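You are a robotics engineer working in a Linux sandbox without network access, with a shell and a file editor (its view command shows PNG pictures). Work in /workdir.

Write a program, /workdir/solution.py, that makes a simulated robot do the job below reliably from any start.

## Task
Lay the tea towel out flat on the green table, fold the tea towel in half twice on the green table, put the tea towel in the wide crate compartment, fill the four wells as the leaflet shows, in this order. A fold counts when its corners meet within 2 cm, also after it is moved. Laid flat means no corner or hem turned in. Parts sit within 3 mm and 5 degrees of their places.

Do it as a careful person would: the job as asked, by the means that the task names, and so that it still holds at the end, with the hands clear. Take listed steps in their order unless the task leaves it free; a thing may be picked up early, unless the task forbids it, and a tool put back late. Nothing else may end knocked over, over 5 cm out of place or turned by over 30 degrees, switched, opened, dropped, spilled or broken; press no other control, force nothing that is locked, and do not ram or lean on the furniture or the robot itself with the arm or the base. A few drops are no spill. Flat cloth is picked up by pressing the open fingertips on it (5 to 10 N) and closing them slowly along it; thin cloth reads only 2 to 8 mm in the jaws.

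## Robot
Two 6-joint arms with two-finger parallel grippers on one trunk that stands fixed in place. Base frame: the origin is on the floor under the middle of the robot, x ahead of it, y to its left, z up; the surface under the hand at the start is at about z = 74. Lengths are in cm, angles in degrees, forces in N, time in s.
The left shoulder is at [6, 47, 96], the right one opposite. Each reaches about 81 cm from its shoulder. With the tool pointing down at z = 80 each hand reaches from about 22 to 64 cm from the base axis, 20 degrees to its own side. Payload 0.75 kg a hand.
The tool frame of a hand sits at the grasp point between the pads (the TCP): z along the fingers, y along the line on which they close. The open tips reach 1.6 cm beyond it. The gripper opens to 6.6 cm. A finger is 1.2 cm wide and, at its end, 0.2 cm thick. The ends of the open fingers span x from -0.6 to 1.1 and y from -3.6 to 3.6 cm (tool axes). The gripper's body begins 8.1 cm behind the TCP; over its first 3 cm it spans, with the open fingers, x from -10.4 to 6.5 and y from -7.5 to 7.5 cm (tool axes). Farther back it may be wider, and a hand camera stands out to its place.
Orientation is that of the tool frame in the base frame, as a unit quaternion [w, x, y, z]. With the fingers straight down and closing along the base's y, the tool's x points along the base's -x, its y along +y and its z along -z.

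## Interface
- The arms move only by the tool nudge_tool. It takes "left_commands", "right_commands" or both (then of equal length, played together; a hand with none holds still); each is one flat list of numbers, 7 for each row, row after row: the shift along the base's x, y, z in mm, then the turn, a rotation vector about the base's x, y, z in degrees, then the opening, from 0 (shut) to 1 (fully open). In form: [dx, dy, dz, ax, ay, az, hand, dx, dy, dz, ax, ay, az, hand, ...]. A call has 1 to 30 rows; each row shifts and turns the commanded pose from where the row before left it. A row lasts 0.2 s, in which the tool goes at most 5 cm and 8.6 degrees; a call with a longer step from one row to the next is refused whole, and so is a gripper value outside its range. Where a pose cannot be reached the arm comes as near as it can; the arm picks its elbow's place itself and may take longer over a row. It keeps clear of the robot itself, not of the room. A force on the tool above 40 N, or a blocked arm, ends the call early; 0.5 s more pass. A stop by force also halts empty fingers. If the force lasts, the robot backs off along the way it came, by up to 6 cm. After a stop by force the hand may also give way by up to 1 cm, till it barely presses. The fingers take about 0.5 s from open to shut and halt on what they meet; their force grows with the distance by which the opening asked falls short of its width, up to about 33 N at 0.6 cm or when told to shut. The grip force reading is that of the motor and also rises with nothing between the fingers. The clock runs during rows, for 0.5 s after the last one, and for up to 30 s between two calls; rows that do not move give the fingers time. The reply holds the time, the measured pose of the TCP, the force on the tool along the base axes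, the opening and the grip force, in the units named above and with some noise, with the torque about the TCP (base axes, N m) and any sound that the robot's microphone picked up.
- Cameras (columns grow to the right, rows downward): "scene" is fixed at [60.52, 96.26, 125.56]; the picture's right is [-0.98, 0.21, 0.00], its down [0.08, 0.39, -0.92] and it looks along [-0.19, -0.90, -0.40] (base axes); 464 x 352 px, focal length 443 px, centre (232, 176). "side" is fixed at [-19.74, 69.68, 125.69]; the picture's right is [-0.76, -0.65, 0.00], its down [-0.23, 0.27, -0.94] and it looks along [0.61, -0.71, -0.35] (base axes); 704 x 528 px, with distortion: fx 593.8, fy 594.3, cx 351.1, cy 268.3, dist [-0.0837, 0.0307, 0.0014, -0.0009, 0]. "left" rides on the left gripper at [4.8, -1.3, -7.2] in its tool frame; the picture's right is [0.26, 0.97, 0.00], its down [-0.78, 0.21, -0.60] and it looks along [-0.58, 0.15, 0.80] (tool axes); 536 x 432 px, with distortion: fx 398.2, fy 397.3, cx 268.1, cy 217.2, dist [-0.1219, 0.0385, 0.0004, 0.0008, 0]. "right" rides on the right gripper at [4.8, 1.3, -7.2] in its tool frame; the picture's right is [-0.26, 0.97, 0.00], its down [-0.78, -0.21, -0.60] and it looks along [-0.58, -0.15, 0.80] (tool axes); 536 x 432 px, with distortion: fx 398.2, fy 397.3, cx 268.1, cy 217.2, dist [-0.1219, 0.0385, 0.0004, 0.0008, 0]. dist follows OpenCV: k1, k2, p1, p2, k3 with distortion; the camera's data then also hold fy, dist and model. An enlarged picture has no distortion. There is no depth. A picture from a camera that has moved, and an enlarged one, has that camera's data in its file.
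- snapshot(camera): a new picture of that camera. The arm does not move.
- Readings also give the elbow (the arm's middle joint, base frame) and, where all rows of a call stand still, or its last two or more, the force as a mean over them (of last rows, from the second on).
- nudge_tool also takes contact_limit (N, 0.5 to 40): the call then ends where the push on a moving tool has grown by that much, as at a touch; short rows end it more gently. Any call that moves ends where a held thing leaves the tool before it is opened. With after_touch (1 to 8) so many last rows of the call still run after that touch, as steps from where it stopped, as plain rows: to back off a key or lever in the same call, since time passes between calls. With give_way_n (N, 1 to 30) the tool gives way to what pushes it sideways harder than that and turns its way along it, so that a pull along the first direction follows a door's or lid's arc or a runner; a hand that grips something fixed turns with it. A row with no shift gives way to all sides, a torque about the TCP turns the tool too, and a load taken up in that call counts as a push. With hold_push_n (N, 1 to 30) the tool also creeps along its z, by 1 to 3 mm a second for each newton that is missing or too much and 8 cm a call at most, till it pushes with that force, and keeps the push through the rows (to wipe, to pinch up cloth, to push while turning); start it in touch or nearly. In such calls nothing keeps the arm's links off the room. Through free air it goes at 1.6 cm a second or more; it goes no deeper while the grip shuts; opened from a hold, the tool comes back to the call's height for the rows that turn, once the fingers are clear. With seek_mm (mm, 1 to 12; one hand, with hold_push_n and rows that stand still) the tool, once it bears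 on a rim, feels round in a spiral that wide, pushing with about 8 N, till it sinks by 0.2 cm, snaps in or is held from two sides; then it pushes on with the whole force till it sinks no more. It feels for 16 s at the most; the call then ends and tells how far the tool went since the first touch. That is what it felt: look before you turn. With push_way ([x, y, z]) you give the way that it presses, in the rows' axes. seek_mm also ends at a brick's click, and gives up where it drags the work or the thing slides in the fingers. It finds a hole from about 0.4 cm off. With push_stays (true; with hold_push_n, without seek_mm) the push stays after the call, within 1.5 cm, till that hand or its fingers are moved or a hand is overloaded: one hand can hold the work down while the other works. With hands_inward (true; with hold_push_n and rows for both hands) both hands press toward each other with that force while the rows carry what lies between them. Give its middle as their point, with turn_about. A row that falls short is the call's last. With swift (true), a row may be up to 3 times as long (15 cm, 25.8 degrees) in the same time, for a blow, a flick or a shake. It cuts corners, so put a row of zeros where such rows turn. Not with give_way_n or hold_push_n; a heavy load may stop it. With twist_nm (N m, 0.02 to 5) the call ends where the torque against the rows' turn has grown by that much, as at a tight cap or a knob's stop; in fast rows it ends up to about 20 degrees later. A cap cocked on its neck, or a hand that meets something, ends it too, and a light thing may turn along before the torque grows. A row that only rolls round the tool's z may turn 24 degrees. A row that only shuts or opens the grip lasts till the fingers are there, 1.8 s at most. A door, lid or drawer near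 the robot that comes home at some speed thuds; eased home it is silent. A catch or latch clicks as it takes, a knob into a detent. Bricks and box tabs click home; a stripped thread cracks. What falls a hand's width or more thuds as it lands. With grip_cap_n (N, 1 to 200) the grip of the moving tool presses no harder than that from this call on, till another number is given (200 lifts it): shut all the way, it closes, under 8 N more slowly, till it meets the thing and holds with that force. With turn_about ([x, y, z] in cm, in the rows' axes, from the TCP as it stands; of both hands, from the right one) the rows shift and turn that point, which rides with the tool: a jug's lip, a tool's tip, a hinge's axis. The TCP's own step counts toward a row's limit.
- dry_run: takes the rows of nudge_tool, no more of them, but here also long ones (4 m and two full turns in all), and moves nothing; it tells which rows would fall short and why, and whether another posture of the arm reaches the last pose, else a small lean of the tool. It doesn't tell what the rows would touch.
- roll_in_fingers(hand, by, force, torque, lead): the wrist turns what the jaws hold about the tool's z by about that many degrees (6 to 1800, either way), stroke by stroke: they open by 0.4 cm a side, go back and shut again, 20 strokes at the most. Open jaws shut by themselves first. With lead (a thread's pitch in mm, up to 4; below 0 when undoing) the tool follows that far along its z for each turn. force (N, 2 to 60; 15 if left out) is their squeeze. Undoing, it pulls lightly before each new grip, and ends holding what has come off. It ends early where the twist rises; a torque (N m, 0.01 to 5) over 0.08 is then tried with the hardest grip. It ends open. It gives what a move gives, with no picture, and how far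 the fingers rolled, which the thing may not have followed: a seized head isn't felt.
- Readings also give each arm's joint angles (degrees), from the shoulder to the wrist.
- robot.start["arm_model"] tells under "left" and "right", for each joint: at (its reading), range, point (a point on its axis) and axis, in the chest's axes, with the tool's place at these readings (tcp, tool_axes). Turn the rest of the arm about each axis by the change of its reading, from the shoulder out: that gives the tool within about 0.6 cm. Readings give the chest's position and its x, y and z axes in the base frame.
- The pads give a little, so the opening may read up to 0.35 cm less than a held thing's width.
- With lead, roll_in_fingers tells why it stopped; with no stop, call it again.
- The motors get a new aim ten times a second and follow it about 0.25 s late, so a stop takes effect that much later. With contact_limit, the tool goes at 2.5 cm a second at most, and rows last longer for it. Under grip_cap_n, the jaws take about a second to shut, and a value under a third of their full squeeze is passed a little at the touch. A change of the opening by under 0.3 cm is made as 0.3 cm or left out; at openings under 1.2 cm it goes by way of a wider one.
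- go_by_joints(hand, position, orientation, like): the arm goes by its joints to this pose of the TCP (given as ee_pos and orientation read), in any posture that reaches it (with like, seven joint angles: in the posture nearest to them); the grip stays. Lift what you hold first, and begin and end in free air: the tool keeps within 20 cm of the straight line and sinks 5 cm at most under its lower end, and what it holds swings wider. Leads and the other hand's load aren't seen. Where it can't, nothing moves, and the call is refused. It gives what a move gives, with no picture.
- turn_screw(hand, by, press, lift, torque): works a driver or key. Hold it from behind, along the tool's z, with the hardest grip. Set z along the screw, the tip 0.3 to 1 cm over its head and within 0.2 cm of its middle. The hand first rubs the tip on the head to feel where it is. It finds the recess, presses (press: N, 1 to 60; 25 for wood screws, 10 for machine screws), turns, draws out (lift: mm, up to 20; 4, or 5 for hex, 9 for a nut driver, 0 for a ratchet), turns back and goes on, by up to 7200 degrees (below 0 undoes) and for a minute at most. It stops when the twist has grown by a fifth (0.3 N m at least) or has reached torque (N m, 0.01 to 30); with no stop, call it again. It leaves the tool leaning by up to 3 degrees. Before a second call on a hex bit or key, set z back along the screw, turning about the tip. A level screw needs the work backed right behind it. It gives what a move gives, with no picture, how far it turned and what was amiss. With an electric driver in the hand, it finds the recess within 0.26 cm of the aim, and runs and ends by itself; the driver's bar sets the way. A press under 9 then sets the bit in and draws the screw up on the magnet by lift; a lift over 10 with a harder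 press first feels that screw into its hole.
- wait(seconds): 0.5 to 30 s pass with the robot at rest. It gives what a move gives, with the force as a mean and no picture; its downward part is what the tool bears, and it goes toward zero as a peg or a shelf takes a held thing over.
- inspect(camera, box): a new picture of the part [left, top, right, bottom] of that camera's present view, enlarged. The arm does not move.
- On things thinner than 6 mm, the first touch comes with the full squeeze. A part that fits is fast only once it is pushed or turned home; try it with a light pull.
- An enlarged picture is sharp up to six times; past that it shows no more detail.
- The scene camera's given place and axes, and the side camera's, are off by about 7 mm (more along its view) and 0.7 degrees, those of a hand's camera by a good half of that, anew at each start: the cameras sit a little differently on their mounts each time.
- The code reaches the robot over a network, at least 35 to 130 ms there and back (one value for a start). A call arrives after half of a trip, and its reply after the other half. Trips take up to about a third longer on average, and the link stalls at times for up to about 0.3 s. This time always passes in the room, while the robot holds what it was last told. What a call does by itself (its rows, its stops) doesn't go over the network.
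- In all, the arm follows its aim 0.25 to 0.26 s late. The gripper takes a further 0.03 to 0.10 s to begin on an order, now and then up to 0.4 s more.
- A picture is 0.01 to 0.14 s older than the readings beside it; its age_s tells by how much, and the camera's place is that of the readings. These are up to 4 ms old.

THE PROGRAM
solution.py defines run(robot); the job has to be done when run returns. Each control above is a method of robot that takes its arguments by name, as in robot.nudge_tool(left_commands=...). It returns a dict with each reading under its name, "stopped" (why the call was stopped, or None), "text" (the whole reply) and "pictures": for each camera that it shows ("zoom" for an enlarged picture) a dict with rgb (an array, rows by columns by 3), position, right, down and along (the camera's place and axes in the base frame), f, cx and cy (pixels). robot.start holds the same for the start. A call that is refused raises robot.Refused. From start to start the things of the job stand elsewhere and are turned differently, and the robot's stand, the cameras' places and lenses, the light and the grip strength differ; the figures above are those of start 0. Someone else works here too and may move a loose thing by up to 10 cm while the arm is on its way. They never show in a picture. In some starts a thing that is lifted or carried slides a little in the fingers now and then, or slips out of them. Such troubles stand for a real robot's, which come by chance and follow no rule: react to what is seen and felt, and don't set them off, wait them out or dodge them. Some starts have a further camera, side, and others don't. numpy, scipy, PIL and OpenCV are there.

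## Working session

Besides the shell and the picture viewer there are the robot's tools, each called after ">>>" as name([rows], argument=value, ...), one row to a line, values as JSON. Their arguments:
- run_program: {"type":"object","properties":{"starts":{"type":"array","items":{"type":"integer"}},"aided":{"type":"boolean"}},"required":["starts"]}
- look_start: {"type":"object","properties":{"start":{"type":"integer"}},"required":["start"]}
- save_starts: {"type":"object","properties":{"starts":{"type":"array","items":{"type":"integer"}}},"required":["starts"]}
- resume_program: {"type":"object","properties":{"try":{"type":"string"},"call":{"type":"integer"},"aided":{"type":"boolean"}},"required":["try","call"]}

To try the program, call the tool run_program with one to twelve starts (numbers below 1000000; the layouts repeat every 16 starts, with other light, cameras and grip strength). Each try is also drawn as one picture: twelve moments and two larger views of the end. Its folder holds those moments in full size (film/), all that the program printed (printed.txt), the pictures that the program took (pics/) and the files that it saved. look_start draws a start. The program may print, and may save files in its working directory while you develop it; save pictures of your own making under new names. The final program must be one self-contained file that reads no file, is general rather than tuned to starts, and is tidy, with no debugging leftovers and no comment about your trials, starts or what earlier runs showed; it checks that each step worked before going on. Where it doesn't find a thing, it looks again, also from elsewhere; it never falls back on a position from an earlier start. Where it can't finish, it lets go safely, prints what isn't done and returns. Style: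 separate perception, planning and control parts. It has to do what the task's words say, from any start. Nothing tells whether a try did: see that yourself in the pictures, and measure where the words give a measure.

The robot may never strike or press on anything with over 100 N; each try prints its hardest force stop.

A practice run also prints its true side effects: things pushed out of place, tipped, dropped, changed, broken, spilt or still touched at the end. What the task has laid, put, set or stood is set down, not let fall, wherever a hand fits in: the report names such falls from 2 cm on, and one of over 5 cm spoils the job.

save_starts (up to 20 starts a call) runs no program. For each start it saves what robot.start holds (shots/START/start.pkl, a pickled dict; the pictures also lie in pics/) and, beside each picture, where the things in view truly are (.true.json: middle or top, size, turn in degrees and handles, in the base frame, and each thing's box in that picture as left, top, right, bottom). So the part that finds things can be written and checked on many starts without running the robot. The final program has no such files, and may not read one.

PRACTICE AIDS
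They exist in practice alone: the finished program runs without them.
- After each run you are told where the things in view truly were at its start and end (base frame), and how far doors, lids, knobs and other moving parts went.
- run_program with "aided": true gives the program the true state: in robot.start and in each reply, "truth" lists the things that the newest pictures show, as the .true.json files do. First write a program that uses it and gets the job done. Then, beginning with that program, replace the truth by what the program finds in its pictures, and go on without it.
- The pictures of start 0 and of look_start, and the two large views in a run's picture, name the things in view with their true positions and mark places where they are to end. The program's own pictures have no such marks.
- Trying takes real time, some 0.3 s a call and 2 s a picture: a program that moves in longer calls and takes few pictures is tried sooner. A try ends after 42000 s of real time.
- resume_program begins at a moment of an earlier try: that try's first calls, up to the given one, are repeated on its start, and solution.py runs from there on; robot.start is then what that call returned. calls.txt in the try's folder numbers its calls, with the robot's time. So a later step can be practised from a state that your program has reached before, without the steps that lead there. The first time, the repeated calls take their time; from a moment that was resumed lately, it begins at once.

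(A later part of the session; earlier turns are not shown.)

View /workdir/view/scenes0.png

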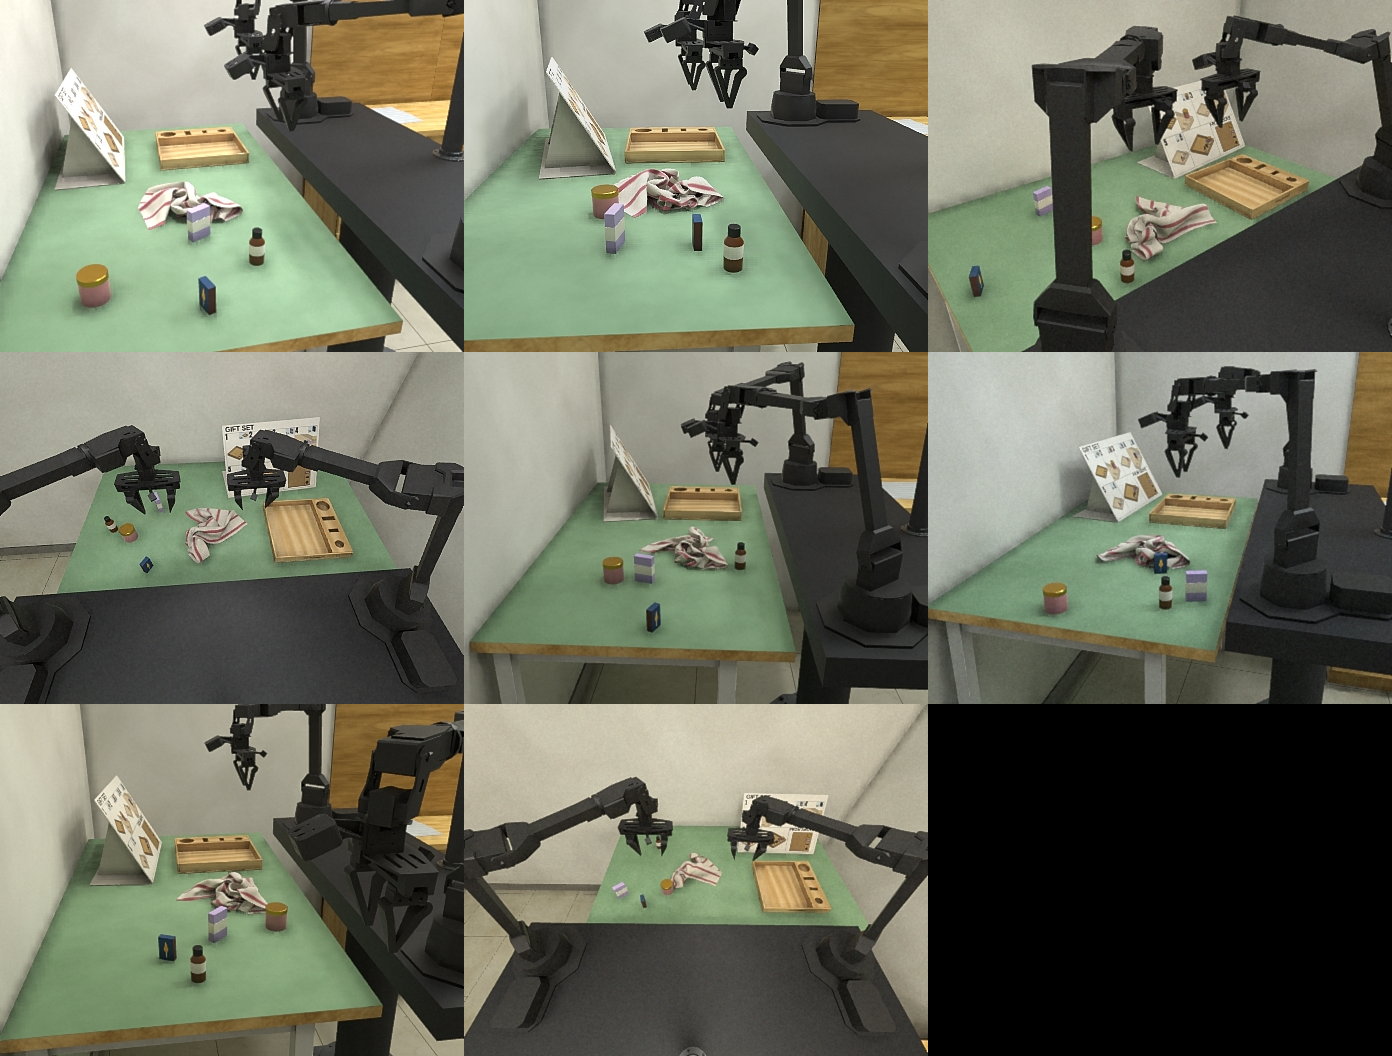

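View /workdir/view/scenes1.png

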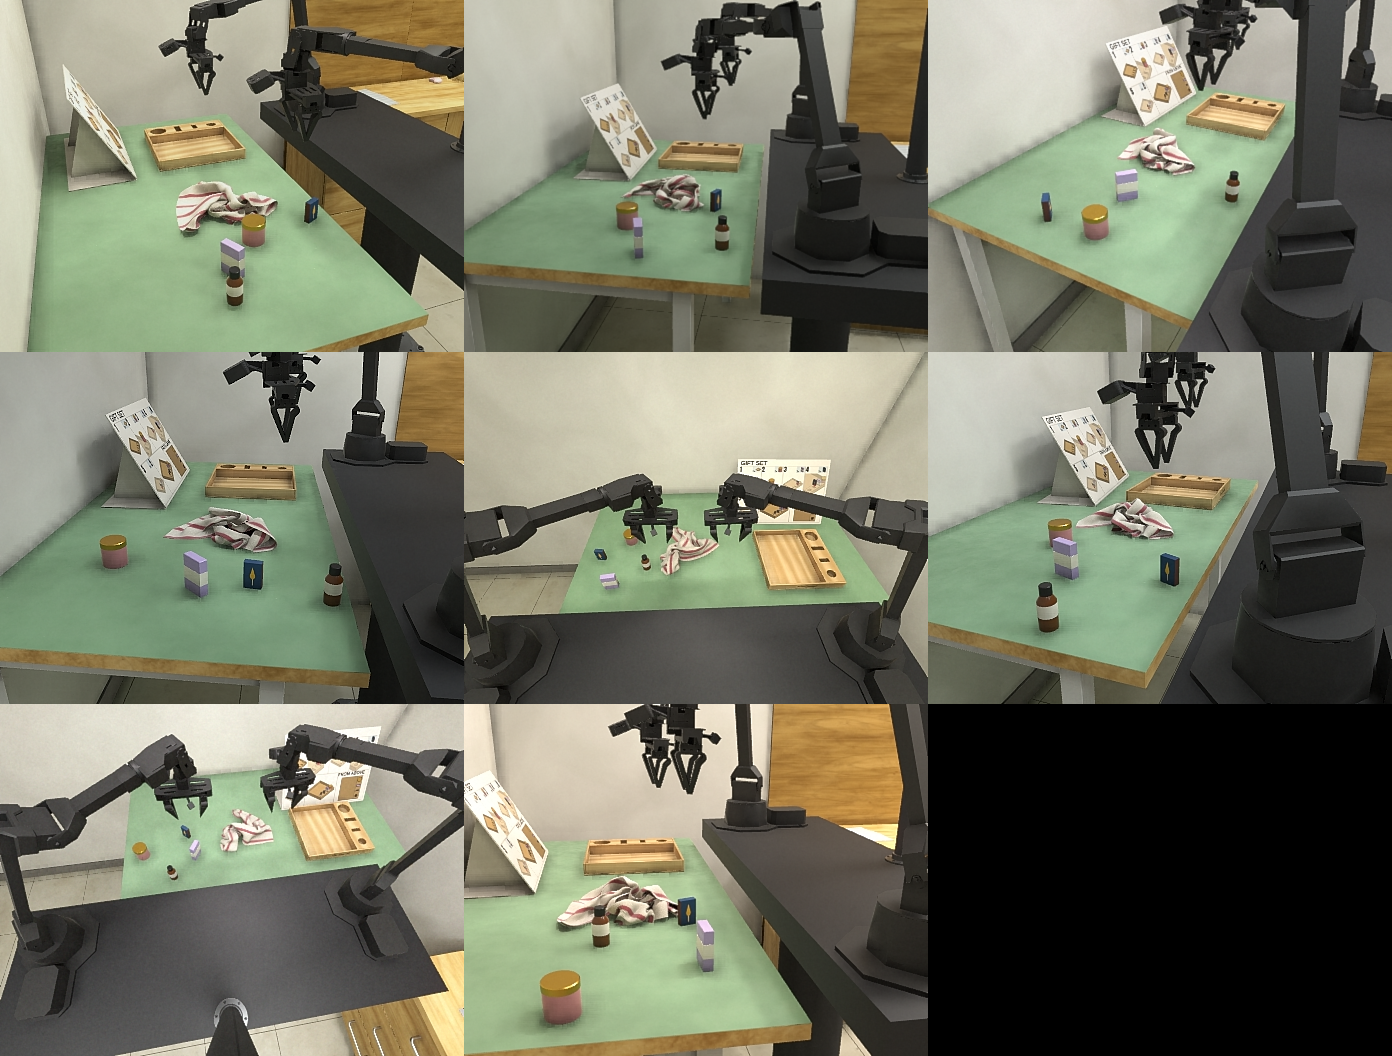

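```bash
cd /workdir; python3 -c "
from PIL import Image
W=Image.new('RGB',(352*4,264*4))
for i in range(16):
    W.paste(Image.open(f'shots/{i}/pics/000_side.png').resize((352,264)),((i%4)*352,(i//4)*264))
W.save(f'view/sides.png')
W=Image.new('RGB',(357*4,288*4))
for i in range(16):
    W.paste(Image.open(f'shots/{i}/pics/000_right.png').resize((357,288)),((i%4)*357,(i//4)*288))
W.save(f'view/rights.png')
"
```

```text
(no output)
```

View /workdir/view/sides.png

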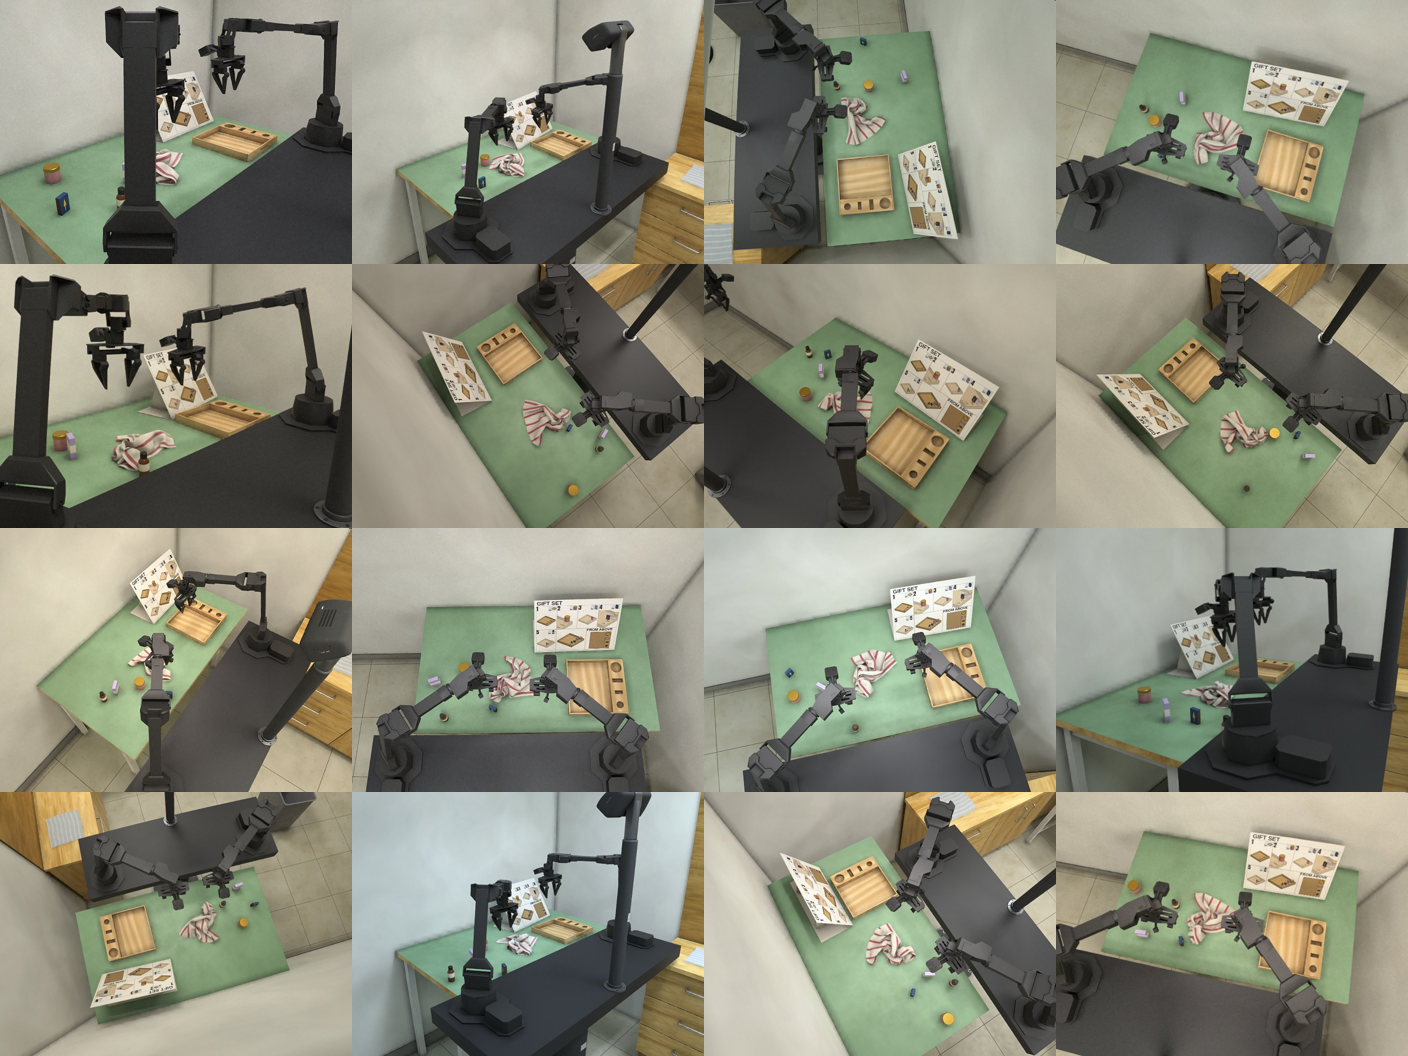

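View /workdir/view/rights.png

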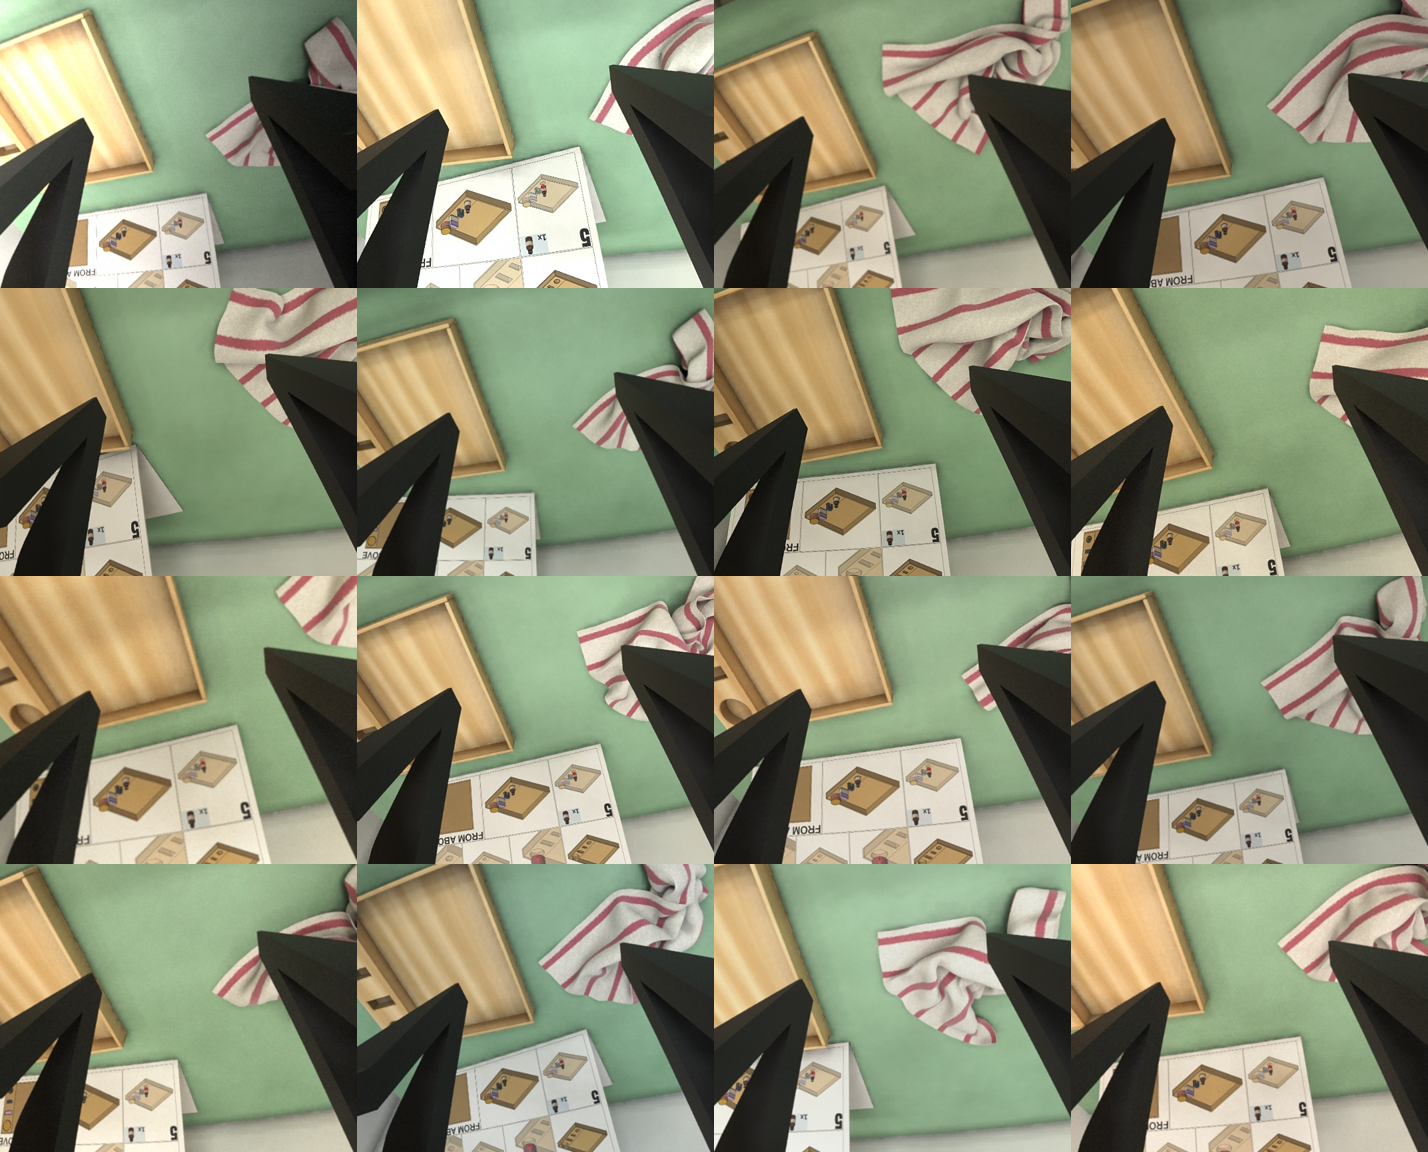

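```bash
mkdir -p /workdir/dev && cd /workdir && cat > dev/lib0.py <<'EOF'
import time, pickle, math
import numpy as np, cv2
from scipy.spatial.transform import Rotation as Rot

def quat_R(q): return Rot.from_quat([q[1],q[2],q[3],q[0]]).as_matrix()
def unit(v):
    v=np.asarray(v,float); return v/np.linalg.norm(v)
DOWN=np.diag([-1.,1,-1])
def rz(a): return Rot.from_euler('z',a,degrees=True).as_matrix()
def ry(a): return Rot.from_euler('y',a,degrees=True).as_matrix()
def rx(a): return Rot.from_euler('x',a,degrees=True).as_matrix()
def ori(yaw=0,pitch=0,roll=0):
    "pitch>0 leans the fingers forward (+x at yaw 0)"
    return rz(yaw)@ry(-pitch)@rx(roll)@DOWN

class Rig:
    def __init__(s,robot):
        s.robot=robot; s.r=robot.start; s.log=[]
        s.cmd={h:[np.array(s.r[h+'_ee_pos'],float),quat_R(s.r[h+'_orientation'])] for h in('left','right')}
        s.open={'left':1.,'right':1.}
    def pos(s,h): return np.array(s.r[h+'_ee_pos'])
    def R(s,h): return quat_R(s.r[h+'_orientation'])
    def call(s,name,**kw):
        t=time.time()
        r=getattr(s.robot,name)(**kw)
        s.log.append((name,kw,r,{h:[c.copy() for c in s.cmd[h]] for h in s.cmd}))
        if 'left_ee_pos' in r: s.r=r
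        return r
    def move(s,left=None,right=None,step=3.,turn=7.,grip={},hold=0,**kw):
        tg={h:t for h,t in(('left',left),('right',right)) if t is not None}
        n=1
        for h,(p,R) in tg.items():
            n=max(n,math.ceil(np.linalg.norm(np.array(p)-s.cmd[h][0])/step),math.ceil(np.degrees(Rot.from_matrix(R@s.cmd[h][1].T).magnitude())/turn))
        rows={}
        for h,(p,R) in tg.items():
            s.open[h]=grip.get(h,s.open[h])
            d=(np.array(p)-s.cmd[h][0])*10/n; a=np.degrees(Rot.from_matrix(R@s.cmd[h][1].T).as_rotvec())/n
            rows[h]=[[*d,*a,s.open[h]]]*n+[[0]*6+[s.open[h]]]*hold
            s.cmd[h]=[np.array(p,float),R]
        for i in range(0,n+hold,30):
            r=s.call('nudge_tool',**{h+'_commands':[float(x) for row in rows[h][i:i+30] for x in row] for h in rows},**kw)
            if r['stopped']: print('stopped',r['stopped']); break
        for h in tg:
            print('t=%.1f'%r['t'],h,'cmd',s.cmd[h][0].round(2),'err',(s.pos(h)-s.cmd[h][0]).round(2),'rot',np.degrees(Rot.from_matrix(s.R(h)@s.cmd[h][1].T).as_rotvec()).round(1),'F',r[h+'_force'],'open',r[h+'_opening'],r[h+'_finger_force'],'q',r[h+'_joint angles'])
        return r
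    def snap(s,c): return s.call('snapshot',camera=c)
    def save(s): pickle.dump(s.log,open('log.pkl','wb'))
EOF
cat > dev/e1.py <<'EOF'
def run(robot):
    g=Rig(robot)
    print([x for x in dir(robot) if not x.startswith('_')])
    t=time.time()
    r=g.move(left=([30,22,118],ori(-30,-10)),right=([32,-42,106],ori(0,25)),grip={'left':0,'right':0})
    print(r['text'],list(r),list(r.get('pictures',{})),time.time()-t)
    t=time.time()
    r=g.snap('right'); print(r['text'],list(r),list(r['pictures']),time.time()-t)
    r=g.call('inspect',camera='right',box=[134,20,402,236]); print(r['text'],{k:v for k,v in r['pictures']['zoom'].items() if k!='rgb'},r['pictures']['zoom']['rgb'].shape)
    g.snap('left')
    g.move(left=([38,8,112],ori(-30,-30)),right=([45,-42,104],ori(0,45)))
    g.snap('right'); g.snap('left')
    g.move(left=([42,25,112],ori(-30,-30)),right=([42,-44,108],ori(0,-30)))
    g.snap('right'); g.snap('left')
    g.move(left=([42,35,112],ori(0,-30)),right=([42,-54,92],ori(0,-30)))
    g.snap('right'); g.snap('left')
    g.move(right=([42,-10,108],ori(30,-30)))
    g.snap('right')
    r=g.call('dry_run',right_commands=[300,0,0,0,0,0,1]); print(r)
    g.save()
EOF
cat dev/lib0.py dev/e1.py > solution.py
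```

```text
(no output)
```

>>> run_program(starts=[0], aided=true)

```text
start 0: the program ran to its end; ended at 13 s after 16 calls; force stops 0; side effects: none; picture: runs/002_start0/film.png
truly, at the start (base frame, cm): tea towel middle [50.5, -1.8, 75.9], its own corners [[42.8, 6.0, 74.1], [51.4, 5.0, 74.1], [61.1, 6.0, 74.1], [52.5, -19.1, 74.2]], 28% lying open; green table top [54.9, -14.0, 74.0], turned 90.0 degrees; wide crate compartment top [42.0, -40.5, 74.5], turned -90.0 degrees; candle tin middle [71.5, 28.7, 76.8], turned -127.0 degrees; wax melt bar middle [50.0, 11.7, 77.7], turned -149.0 degrees; blue matchbox middle [51.9, 35.8, 76.8], turned 110.0 degrees; small oil bottle middle [39.9, 23.8, 77.8], turned 53.0 degrees; gift crate middle [42.0, -44.0, 75.8], turned -90.0 degrees
truly, at the end (base frame, cm): tea towel middle [50.5, -1.8, 75.9], its own corners [[42.8, 6.0, 74.1], [51.4, 5.0, 74.1], [61.1, 6.0, 74.1], [52.5, -19.1, 74.2]], 28% lying open; wide crate compartment top [42.0, -40.5, 74.5], turned -90.0 degrees; candle tin middle [71.5, 28.7, 76.8], turned -127.0 degrees; wax melt bar middle [50.0, 11.7, 77.7], turned -149.0 degrees; blue matchbox middle [51.9, 35.8, 76.8], turned 110.0 degrees; small oil bottle middle [39.9, 23.8, 77.8], turned 53.0 degrees; gift crate middle [42.0, -44.0, 75.8], turned -90.0 degrees
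[-10.5 -17.    0.1] F [-7.4, 5.2, -8.8] open 0.0 26.5 q [44.4, 10.1, 0.0, 54.0, 3.9, 125.4, 16.3]
t=3.7 right cmd [ 45. -42. 104.] err [-10.96   0.18   2.44] rot [ 0.8 16.3  0.7] F [0.1, 1.4, 4.6] open 0.0 25.0 q [14.7, -32.2, 0.0, 123.3, -6.9, 60.9, 16.1]
t=6.6 left cmd [ 42.  25. 112.] err [-8.19 12.21  6.07] rot [-11.3 -16.5   0.3] F [7.4, -3.9, 6.6] open 0.0 26.5 q [19.7, -1.1, 0.0, 68.4, -0.5, 123.0, -10.7]
t=6.6 right cmd [ 42. -44. 108.] err [-10.62   0.42   1.2 ] rot [ 0.7  6.1 -0.7] F [-8.7, 0.0, -4.6] open 0.0 25.0 q [4.7, 2.6, 0.0, 88.1, 4.6, 125.2, 6.6]
t=8.9 left cmd [ 42.  35. 112.] err [-8.18 12.39  6.05] rot [ -1.  -19.9  -0.2] F [3.0, 0.5, 0.5] open 0.0 26.0 q [-1.3, -4.5, 0.0, 72.3, 0.8, 122.4, -1.3]
t=8.9 right cmd [ 42. -54.  92.] err [-10.38   0.37   1.69] rot [ 0.9  5.4 -0.5] F [0.7, 0.5, 2.8] open 0.0 25.4 q [-10.6, 10.9, 0.0, 107.7, -5.2, 96.5, -9.3]
t=12.4 right cmd [ 42. -10. 108.] err [-10.44  -9.89  -2.82] rot [-2.2  5.6 -7.6] F [-9.1, -8.5, -3.0] open 0.0 25.1 q [40.8, 25.3, 0.0, 63.3, 13.6, 125.2, 22.7]
{'stopped': None, 'text': 'right hand would fall short: row 1 (row 1: joint 5 at its end (1 is at the shoulder); short by 29.7 cm and 0.0 degrees; no clear posture reaches the last pose from here)', 'right hand would fall short': 'row 1 (row 1: joint 5 at its end (1 is at the shoulder); short by 29.7 cm and 0.0 degrees; no clear posture reaches the last pose from here)', 'truth': [{'name': 'tea towel', 'centre': [50.5, -1.8, 75.9], 'corners': [[37.8, 2.7, 74.4], [52.5, -19.1, 74.2], [62.3, -10.7, 74.1], [61.1, 6.0, 74.1]], 'top_z': 80.1, 'own_corners': [[42.8, 6.0, 74.1], [51.4, 5.0, 74.1], [61.1, 6.0, 74.1], [52.5, -19.1, 74.2]], 'lies_open': 0.28}, {'name': 'wide crate compartment', 'top': [42.0, -40.5, 74.5], 'size': [20.4, 26.6], 'yaw': -90.0},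 {'name': 'candle tin', 'centre': [71.5, 28.7, 76.8], 'size': [5.5, 5.5, 5.6], 'yaw': -127.0, 'tilt': 0, 'foot_top_z': [74.0, 79.6]}, {'name': 'wax melt bar', 'centre': [50.0, 11.7, 77.7], 'size': [5.0, 1.8, 7.5], 'yaw': -149.0, 'tilt': 0, 'foot_top_z': [74.0, 81.5]}, {'name': 'blue matchbox', 'centre': [51.9, 35.8, 76.8], 'size': [3.6, 1.5, 5.6], 'yaw': 110.0, 'tilt': 0, 'foot_top_z': [74.0, 79.6]}, {'name': 'small oil bottle', 'centre': [39.9, 23.8, 77.8], 'size': [3.2, 3.2, 7.6], 'yaw': 53.0, 'tilt': 0, 'foot_top_z': [74.0, 81.6]}, {'name': 'gift crate', 'centre': [42.0, -44.0, 75.8], 'size': [28.8, 28.0, 3.6], 'yaw': -90.0, 'tilt': 0, 'foot_top_z': [74.0, 77.6]}], 'pictures': {}}
```

```bash
cd /workdir; ls
```

```text
dev
pics
runs
shots
solution.py
start0
view
```

```bash
cd /workdir; ls -R runs | head -80; cat runs/002_start0/printed.txt | cut -c1-400; cat runs/002_start0/calls.txt | cut -c1-250
```

```text
runs:
002_start0

runs/002_start0:
calls.txt
film
film.png
log.pkl
pics
printed.txt
solution.py

runs/002_start0/film:
00_0s.png
01_0s.png
02_7s.png
03_7s.png
04_7s.png
05_7s.png
06_12s.png
07_12s.png
08_12s.png
09_12s.png
10_13s.png
11_13s.png

runs/002_start0/pics:
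000_left.json
000_left.png
000_right.json
000_right.png
000_scene.json
000_scene.png
000_side.json
000_side.png
002_right.json
002_right.png
003_zoom.json
003_zoom.png
004_left.json
004_left.png
006_right.json
006_right.png
007_left.json
007_left.png
010_right.json
010_right.png
011_left.json
011_left.png
013_right.json
013_right.png
014_left.json
014_left.png
017_right.json
017_right.png
['Refused', 'start']
t=2.5 left cmd [ 30.  22. 118.] err [ 0.1  -0.16 -0.18] rot [-0.5  0.5  0.1] F [-6.8, 5.4, -8.4] open 0.0 25.8 q [44.4, 10.1, 0.0, 54.2, 3.9, 125.3, 16.4]
t=2.5 right cmd [ 32. -42. 106.] err [0.22 0.21 0.55] rot [0.4 0.2 0.3] F [4.1, 2.2, 3.6] open 0.0 25.8 q [15.8, -33.2, 0.0, 122.6, -6.6, 66.7, 16.8]
t: 2.5
left_ee_pos: [30.1, 21.84, 117.82]
left_orientation: [-0.087, 0.257, 0.962, 0.017]
left_force: [-6.8, 5.4, -8.4]
left_wrist_torque: [-0.03, -0.12, 0.13]
left_opening: 0.0
left_finger_force: 25.8
left_joint angles: [44.4, 10.1, 0.0, 54.2, 3.9, 125.3, 16.4]
left_elbow: [13.9, 39.2, 124.5]
right_ee_pos: [32.22, -41.79, 106.55]
right_orientation: [0.215, -0.002, 0.977, 0.004]
right_force: [4.1, 2.2, 3.6]
right_wrist_torque: [-0.03, 0.09, -0.09]
right_opening: 0.0
right_finger_force: 25.8
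right_joint angles: [15.8, -33.2, 0.0, 122.6, -6.6, 66.7, 16.8]
right_elbow: [-5.02, -50.1, 124.41]
left joints allow a turn about the tool's z of: [0.0, 0.0]
right joints allow a turn about the tool's z of: [160.0, -190.0]
chest position: [0.01, 0.0, 95.99]
chest axes: [[1.0, 0.0, 0.0], [0.0, 1.0, 0.0], [0.0, 0.0, 1.0]] ['stopped', 'text', 't', 'left_ee_pos', 'left_orientation', 'left_force', 'left_wrist_torque', 'left_opening', 'left_finger_force', 'left_joint angles', 'left_elbow', 'right_ee_pos', 'right_orientation', 'right_force', 'right_wrist_torque', 'right_opening', 'right_finger_force', 'right_joint angles', 'right_elbow', "left joints allow 
taken ['stopped', 'text', 'taken', 'truth', 'pictures'] ['right'] 2.5761826038360596
1.92 times; it has an f, cx and cy of its own {'position': array([ 24.87, -40.48, 111.06]), 'right': array([0.2246, 0.9673, 0.1178]), 'down': array([ 0.4562, -0.2112,  0.8645]), 'along': array([ 0.861 , -0.1404, -0.4888]), 'f': 762.8, 'cx': 268.5, 'cy': 396.4, 'age_s': 0.024} (434, 536, 3)
t=3.7 left cmd [ 38.   8. 112.] err [-7.9  13.85  5.94] rot [-10.5 -17.    0.1] F [-7.4, 5.2, -8.8] open 0.0 26.5 q [44.4, 10.1, 0.0, 54.0, 3.9, 125.4, 16.3]
t=3.7 right cmd [ 45. -42. 104.] err [-10.96   0.18   2.44] rot [ 0.8 16.3  0.7] F [0.1, 1.4, 4.6] open 0.0 25.0 q [14.7, -32.2, 0.0, 123.3, -6.9, 60.9, 16.1]
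t=6.6 left cmd [ 42.  25. 112.] err [-8.19 12.21  6.07] rot [-11.3 -16.5   0.3] F [7.4, -3.9, 6.6] open 0.0 26.5 q [19.7, -1.1, 0.0, 68.4, -0.5, 123.0, -10.7]
t=6.6 right cmd [ 42. -44. 108.] err [-10.62   0.42   1.2 ] rot [ 0.7  6.1 -0.7] F [-8.7, 0.0, -4.6] open 0.0 25.0 q [4.7, 2.6, 0.0, 88.1, 4.6, 125.2, 6.6]
t=8.9 left cmd [ 42.  35. 112.] err [-8.18 12.39  6.05] rot [ -1.  -19.9  -0.2] F [3.0, 0.5, 0.5] open 0.0 26.0 q [-1.3, -4.5, 0.0, 72.3, 0.8, 122.4, -1.3]
t=8.9 right cmd [ 42. -54.  92.] err [-10.38   0.37   1.69] rot [ 0.9  5.4 -0.5] F [0.7, 0.5, 2.8] open 0.0 25.4 q [-10.6, 10.9, 0.0, 107.7, -5.2, 96.5, -9.3]
t=12.4 right cmd [ 42. -10. 108.] err [-10.44  -9.89  -2.82] rot [-2.2  5.6 -7.6] F [-9.1, -8.5, -3.0] open 0.0 25.1 q [40.8, 25.3, 0.0, 63.3, 13.6, 125.2, 22.7]
{'stopped': None, 'text': 'right hand would fall short: row 1 (row 1: joint 5 at its end (1 is at the shoulder); short by 29.7 cm and 0.0 degrees; no clear posture reaches the last pose from here)', 'right hand would fall short': 'row 1 (row 1: joint 5 at its end (1 is at the shoulder); short by 29.7 cm and 0.0 degrees; no clear posture reaches the last pose from here)', 'truth': [{'name': 'tea to
1 2.5 s nudge_tool
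2 2.6 s snapshot
3 2.7 s inspect
4 2.9 s snapshot
5 3.7 s nudge_tool
6 3.8 s snapshot
7 4.0 s snapshot
8 6.6 s nudge_tool
9 6.8 s snapshot
10 6.9 s snapshot
11 8.9 s nudge_tool
12 9.1 s snapshot
13 9.2 s snapshot
14 12.4 s nudge_tool
15 12.6 s snapshot
16 12.7 s dry_run
```

View /workdir/runs/002_start0/film.png

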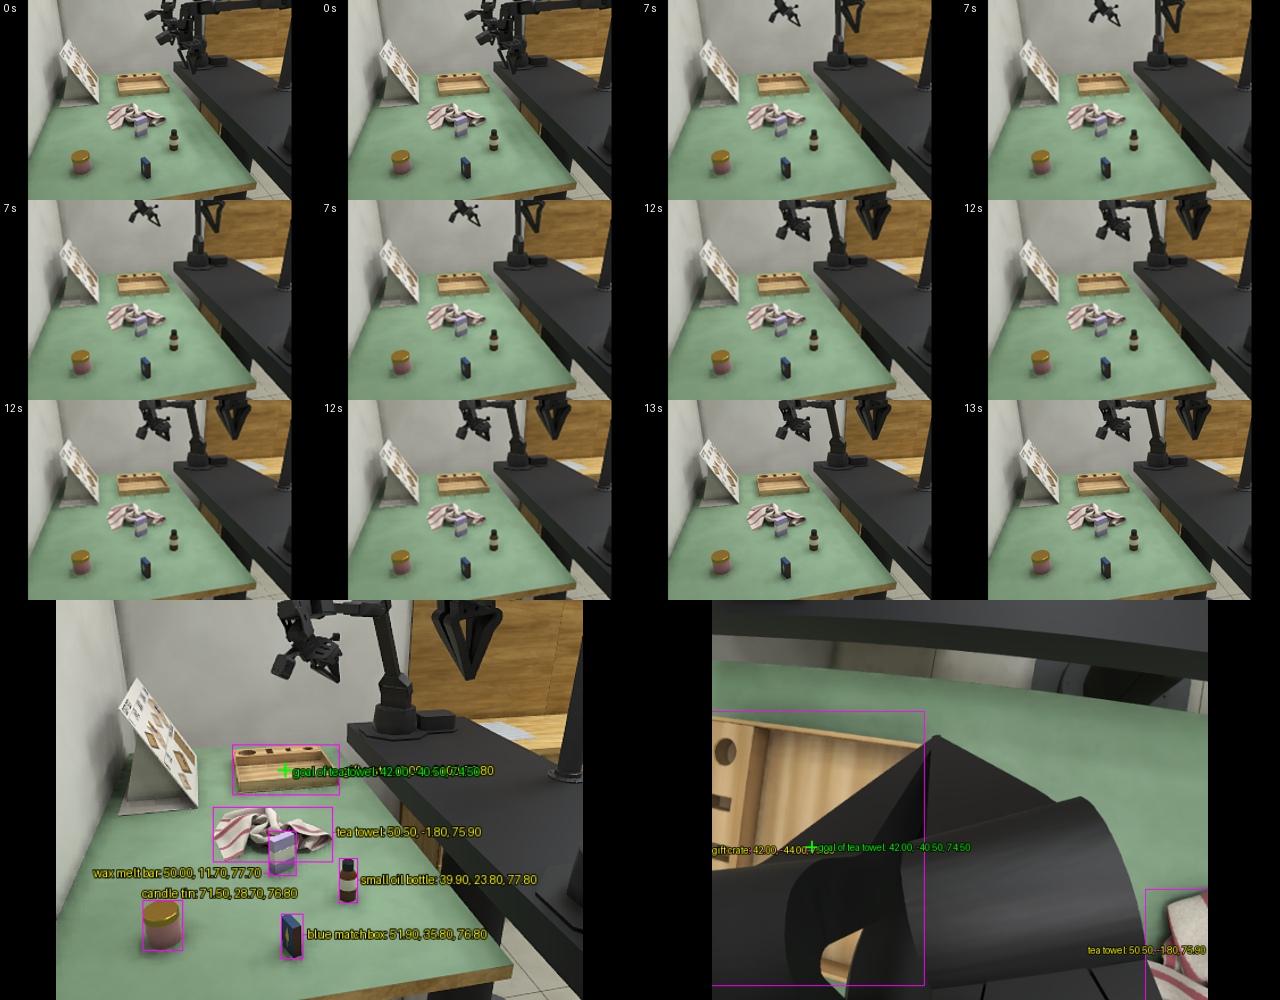

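```bash
cd /workdir; python3 -c "
import pickle
L=pickle.load(open('runs/002_start0/log.pkl','rb'))
for n,kw,r,c in L:
    if n=='nudge_tool':
        print(len(list(kw.values())[0])//7,{k:v for k,v in r.items() if k not in('text','truth') and not k.startswith(('left_','right_','chest'))})
print(L[4][2]['text'])
from PIL import Image
fs=['002_right','003_zoom','004_left','006_right','010_right','013_right']
W=Image.new('RGB',(536*3,434*2))
for i,f in enumerate(fs): W.paste(Image.open(f'runs/002_start0/pics/{f}.png'),((i%3)*536,(i//3)*434))
W.save('view/a.png')
"
```

```text
9 {'stopped': None, 't': 2.5, "left joints allow a turn about the tool's z of": [0.0, 0.0], "right joints allow a turn about the tool's z of": [160.0, -190.0], 'pictures': {}}
6 {'stopped': None, 't': 3.7, 'left hand out of reach, approached as far as the arm can': 'row 1 (row 1: joint 5 at its end (1 is at the shoulder); short by 2.9 cm and 4.0 degrees)', "left joints allow a turn about the tool's z of": [190.0, -150.0], "right joints allow a turn about the tool's z of": [160.0, -190.0], 'pictures': {}}
11 {'stopped': None, 't': 6.6, 'right hand out of reach, approached as far as the arm can': 'row 10 (row 10: joint 5 at its end (1 is at the shoulder); short by 0.4 cm and 4.0 degrees)', "left joints allow a turn about the tool's z of": [160.0, -180.0], "right joints allow a turn about the tool's z of": [160.0, -180.0], 'pictures': {}}
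7 {'stopped': None, 't': 8.9, "left joints allow a turn about the tool's z of": [170.0, -170.0], "right joints allow a turn about the tool's z of": [180.0, -160.0], 'pictures': {}}
16 {'stopped': None, 't': 12.4, 'right hand out of reach, approached as far as the arm can': 'row 13 (row 13: joint 5 at its end (1 is at the shoulder); short by 1.9 cm and 1.0 degrees)', "right joints allow a turn about the tool's z of": [150.0, -190.0], 'pictures': {}}
t: 3.7
left_ee_pos: [30.1, 21.85, 117.94]
left_orientation: [-0.086, 0.258, 0.962, 0.017]
left_force: [-7.4, 5.2, -8.8]
left_wrist_torque: [-0.04, -0.16, 0.12]
left_opening: 0.0
left_finger_force: 26.5
left_joint angles: [44.4, 10.1, 0.0, 54.0, 3.9, 125.4, 16.3]
left_elbow: [13.9, 39.2, 124.5]
left hand out of reach, approached as far as the arm can: row 1 (row 1: joint 5 at its end (1 is at the shoulder); short by 2.9 cm and 4.0 degrees)
right_ee_pos: [34.04, -41.82, 106.44]
right_orientation: [0.248, -0.003, 0.969, 0.009]
right_force: [0.1, 1.4, 4.6]
right_wrist_torque: [0.05, 0.13, -0.09]
right_opening: 0.0
right_finger_force: 25.0
right_joint angles: [14.7, -32.2, 0.0, 123.3, -6.9, 60.9, 16.1]
right_elbow: [-4.59, -49.78, 124.6]
left joints allow a turn about the tool's z of: [190.0, -150.0]
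right joints allow a turn about the tool's z of: [160.0, -190.0]
chest position: [0.01, 0.0, 95.99]
chest axes: [[1.0, 0.0, 0.0], [0.0, 1.0, 0.0], [0.0, 0.0, 1.0]]
```

View /workdir/view/a.png

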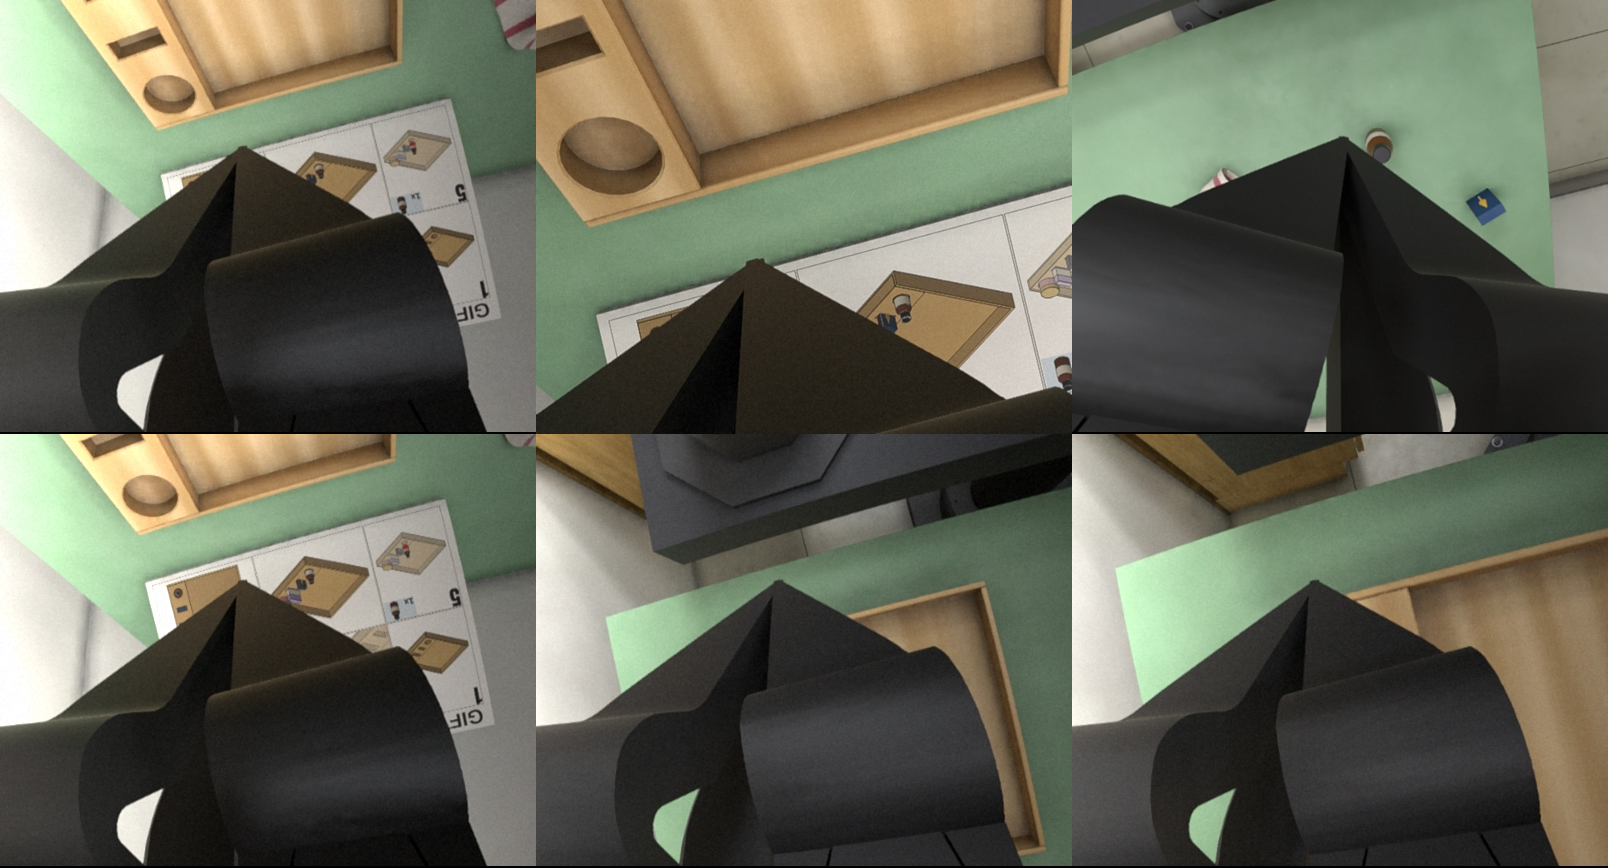

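```bash
cd /workdir; grep -a "chest axes" runs/002_start0/printed.txt | cut -c400-; ls -la --time-style=full-iso runs/002_start0 runs/002_start0/pics | head -20
```

```text
 a turn about the tool's z of", "right joints allow a turn about the tool's z of", 'chest position', 'chest axes', 'truth', 'pictures'] [] 9.758584260940552
runs/002_start0:
total 7692
drwxr-xr-x 4 agent agent    4096 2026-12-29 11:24:16.564446665 +0000 .
drwxr-xr-x 3 agent agent    4096 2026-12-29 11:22:53.776450383 +0000 ..
-rw-r--r-- 1 agent agent     290 1970-01-01 00:00:00.000000000 +0000 calls.txt
drwxr-xr-x 2 agent agent    4096 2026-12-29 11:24:16.556446666 +0000 film
-rw-r--r-- 1 agent agent  842330 1970-01-01 00:00:00.000000000 +0000 film.png
-rw-r--r-- 1 agent agent 6997261 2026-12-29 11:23:57.928447502 +0000 log.pkl
drwxr-xr-x 2 agent agent    4096 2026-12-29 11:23:57.054643819 +0000 pics
-rw-r--r-- 1 agent agent    4573 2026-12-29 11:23:57.908447503 +0000 printed.txt
-rw-r--r-- 1 agent agent    3503 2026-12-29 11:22:53.781545008 +0000 solution.py

runs/002_start0/pics:
total 4364
drwxr-xr-x 2 agent agent   4096 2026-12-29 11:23:57.054643819 +0000 .
drwxr-xr-x 4 agent agent   4096 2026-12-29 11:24:16.564446665 +0000 ..
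-rw-r--r-- 1 agent agent    274 1970-01-01 00:00:00.000000000 +0000 000_left.json
-rw-r--r-- 1 agent agent 246682 1970-01-01 00:00:00.000000000 +0000 000_left.png
-rw-r--r-- 1 agent agent    277 1970-01-01 00:00:00.000000000 +0000 000_right.json
-rw-r--r-- 1 agent agent 352762 1970-01-01 00:00:00.000000000 +0000 000_right.png
```

>>> look_start(start=3)

```text
t: 0.0
left_ee_pos: [31.65, 15.87, 102.99]
left_orientation: [-0.006, 0.002, 1.0, 0.007]
left_force: [0.4, -0.1, -1.0]
left_wrist_torque: [0.03, 0.03, -0.02]
left_opening: 6.6
left_finger_force: 0.1
left_joint angles: [50.5, 9.4, 0.0, 83.8, 0.0, 87.9, 50.3]
left_elbow: [12.81, 38.7, 124.61]
right_ee_pos: [33.47, -11.16, 100.81]
right_orientation: [-0.007, -0.003, 1.0, -0.009]
right_force: [0.5, -0.3, 0.2]
right_wrist_torque: [0.02, 0.01, -0.03]
right_opening: 6.6
right_finger_force: 0.0
right_joint angles: [52.5, 19.5, 0.0, 73.3, 0.1, 88.4, 52.2]
right_elbow: [15.51, -34.61, 122.29]
chest position: [0.01, -0.01, 96.0]
chest axes: [[1.0, 0.0004, 0.0], [-0.0004, 1.0, 0.0], [0.0, 0.0, 1.0]]
head pan, tilt: [-4.8, 53.3]
pictures: runs/003_start3/pics/000_scene.png, runs/003_start3/pics/000_right.png, runs/003_start3/pics/000_left.png, runs/003_start3/pics/000_side.png
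```

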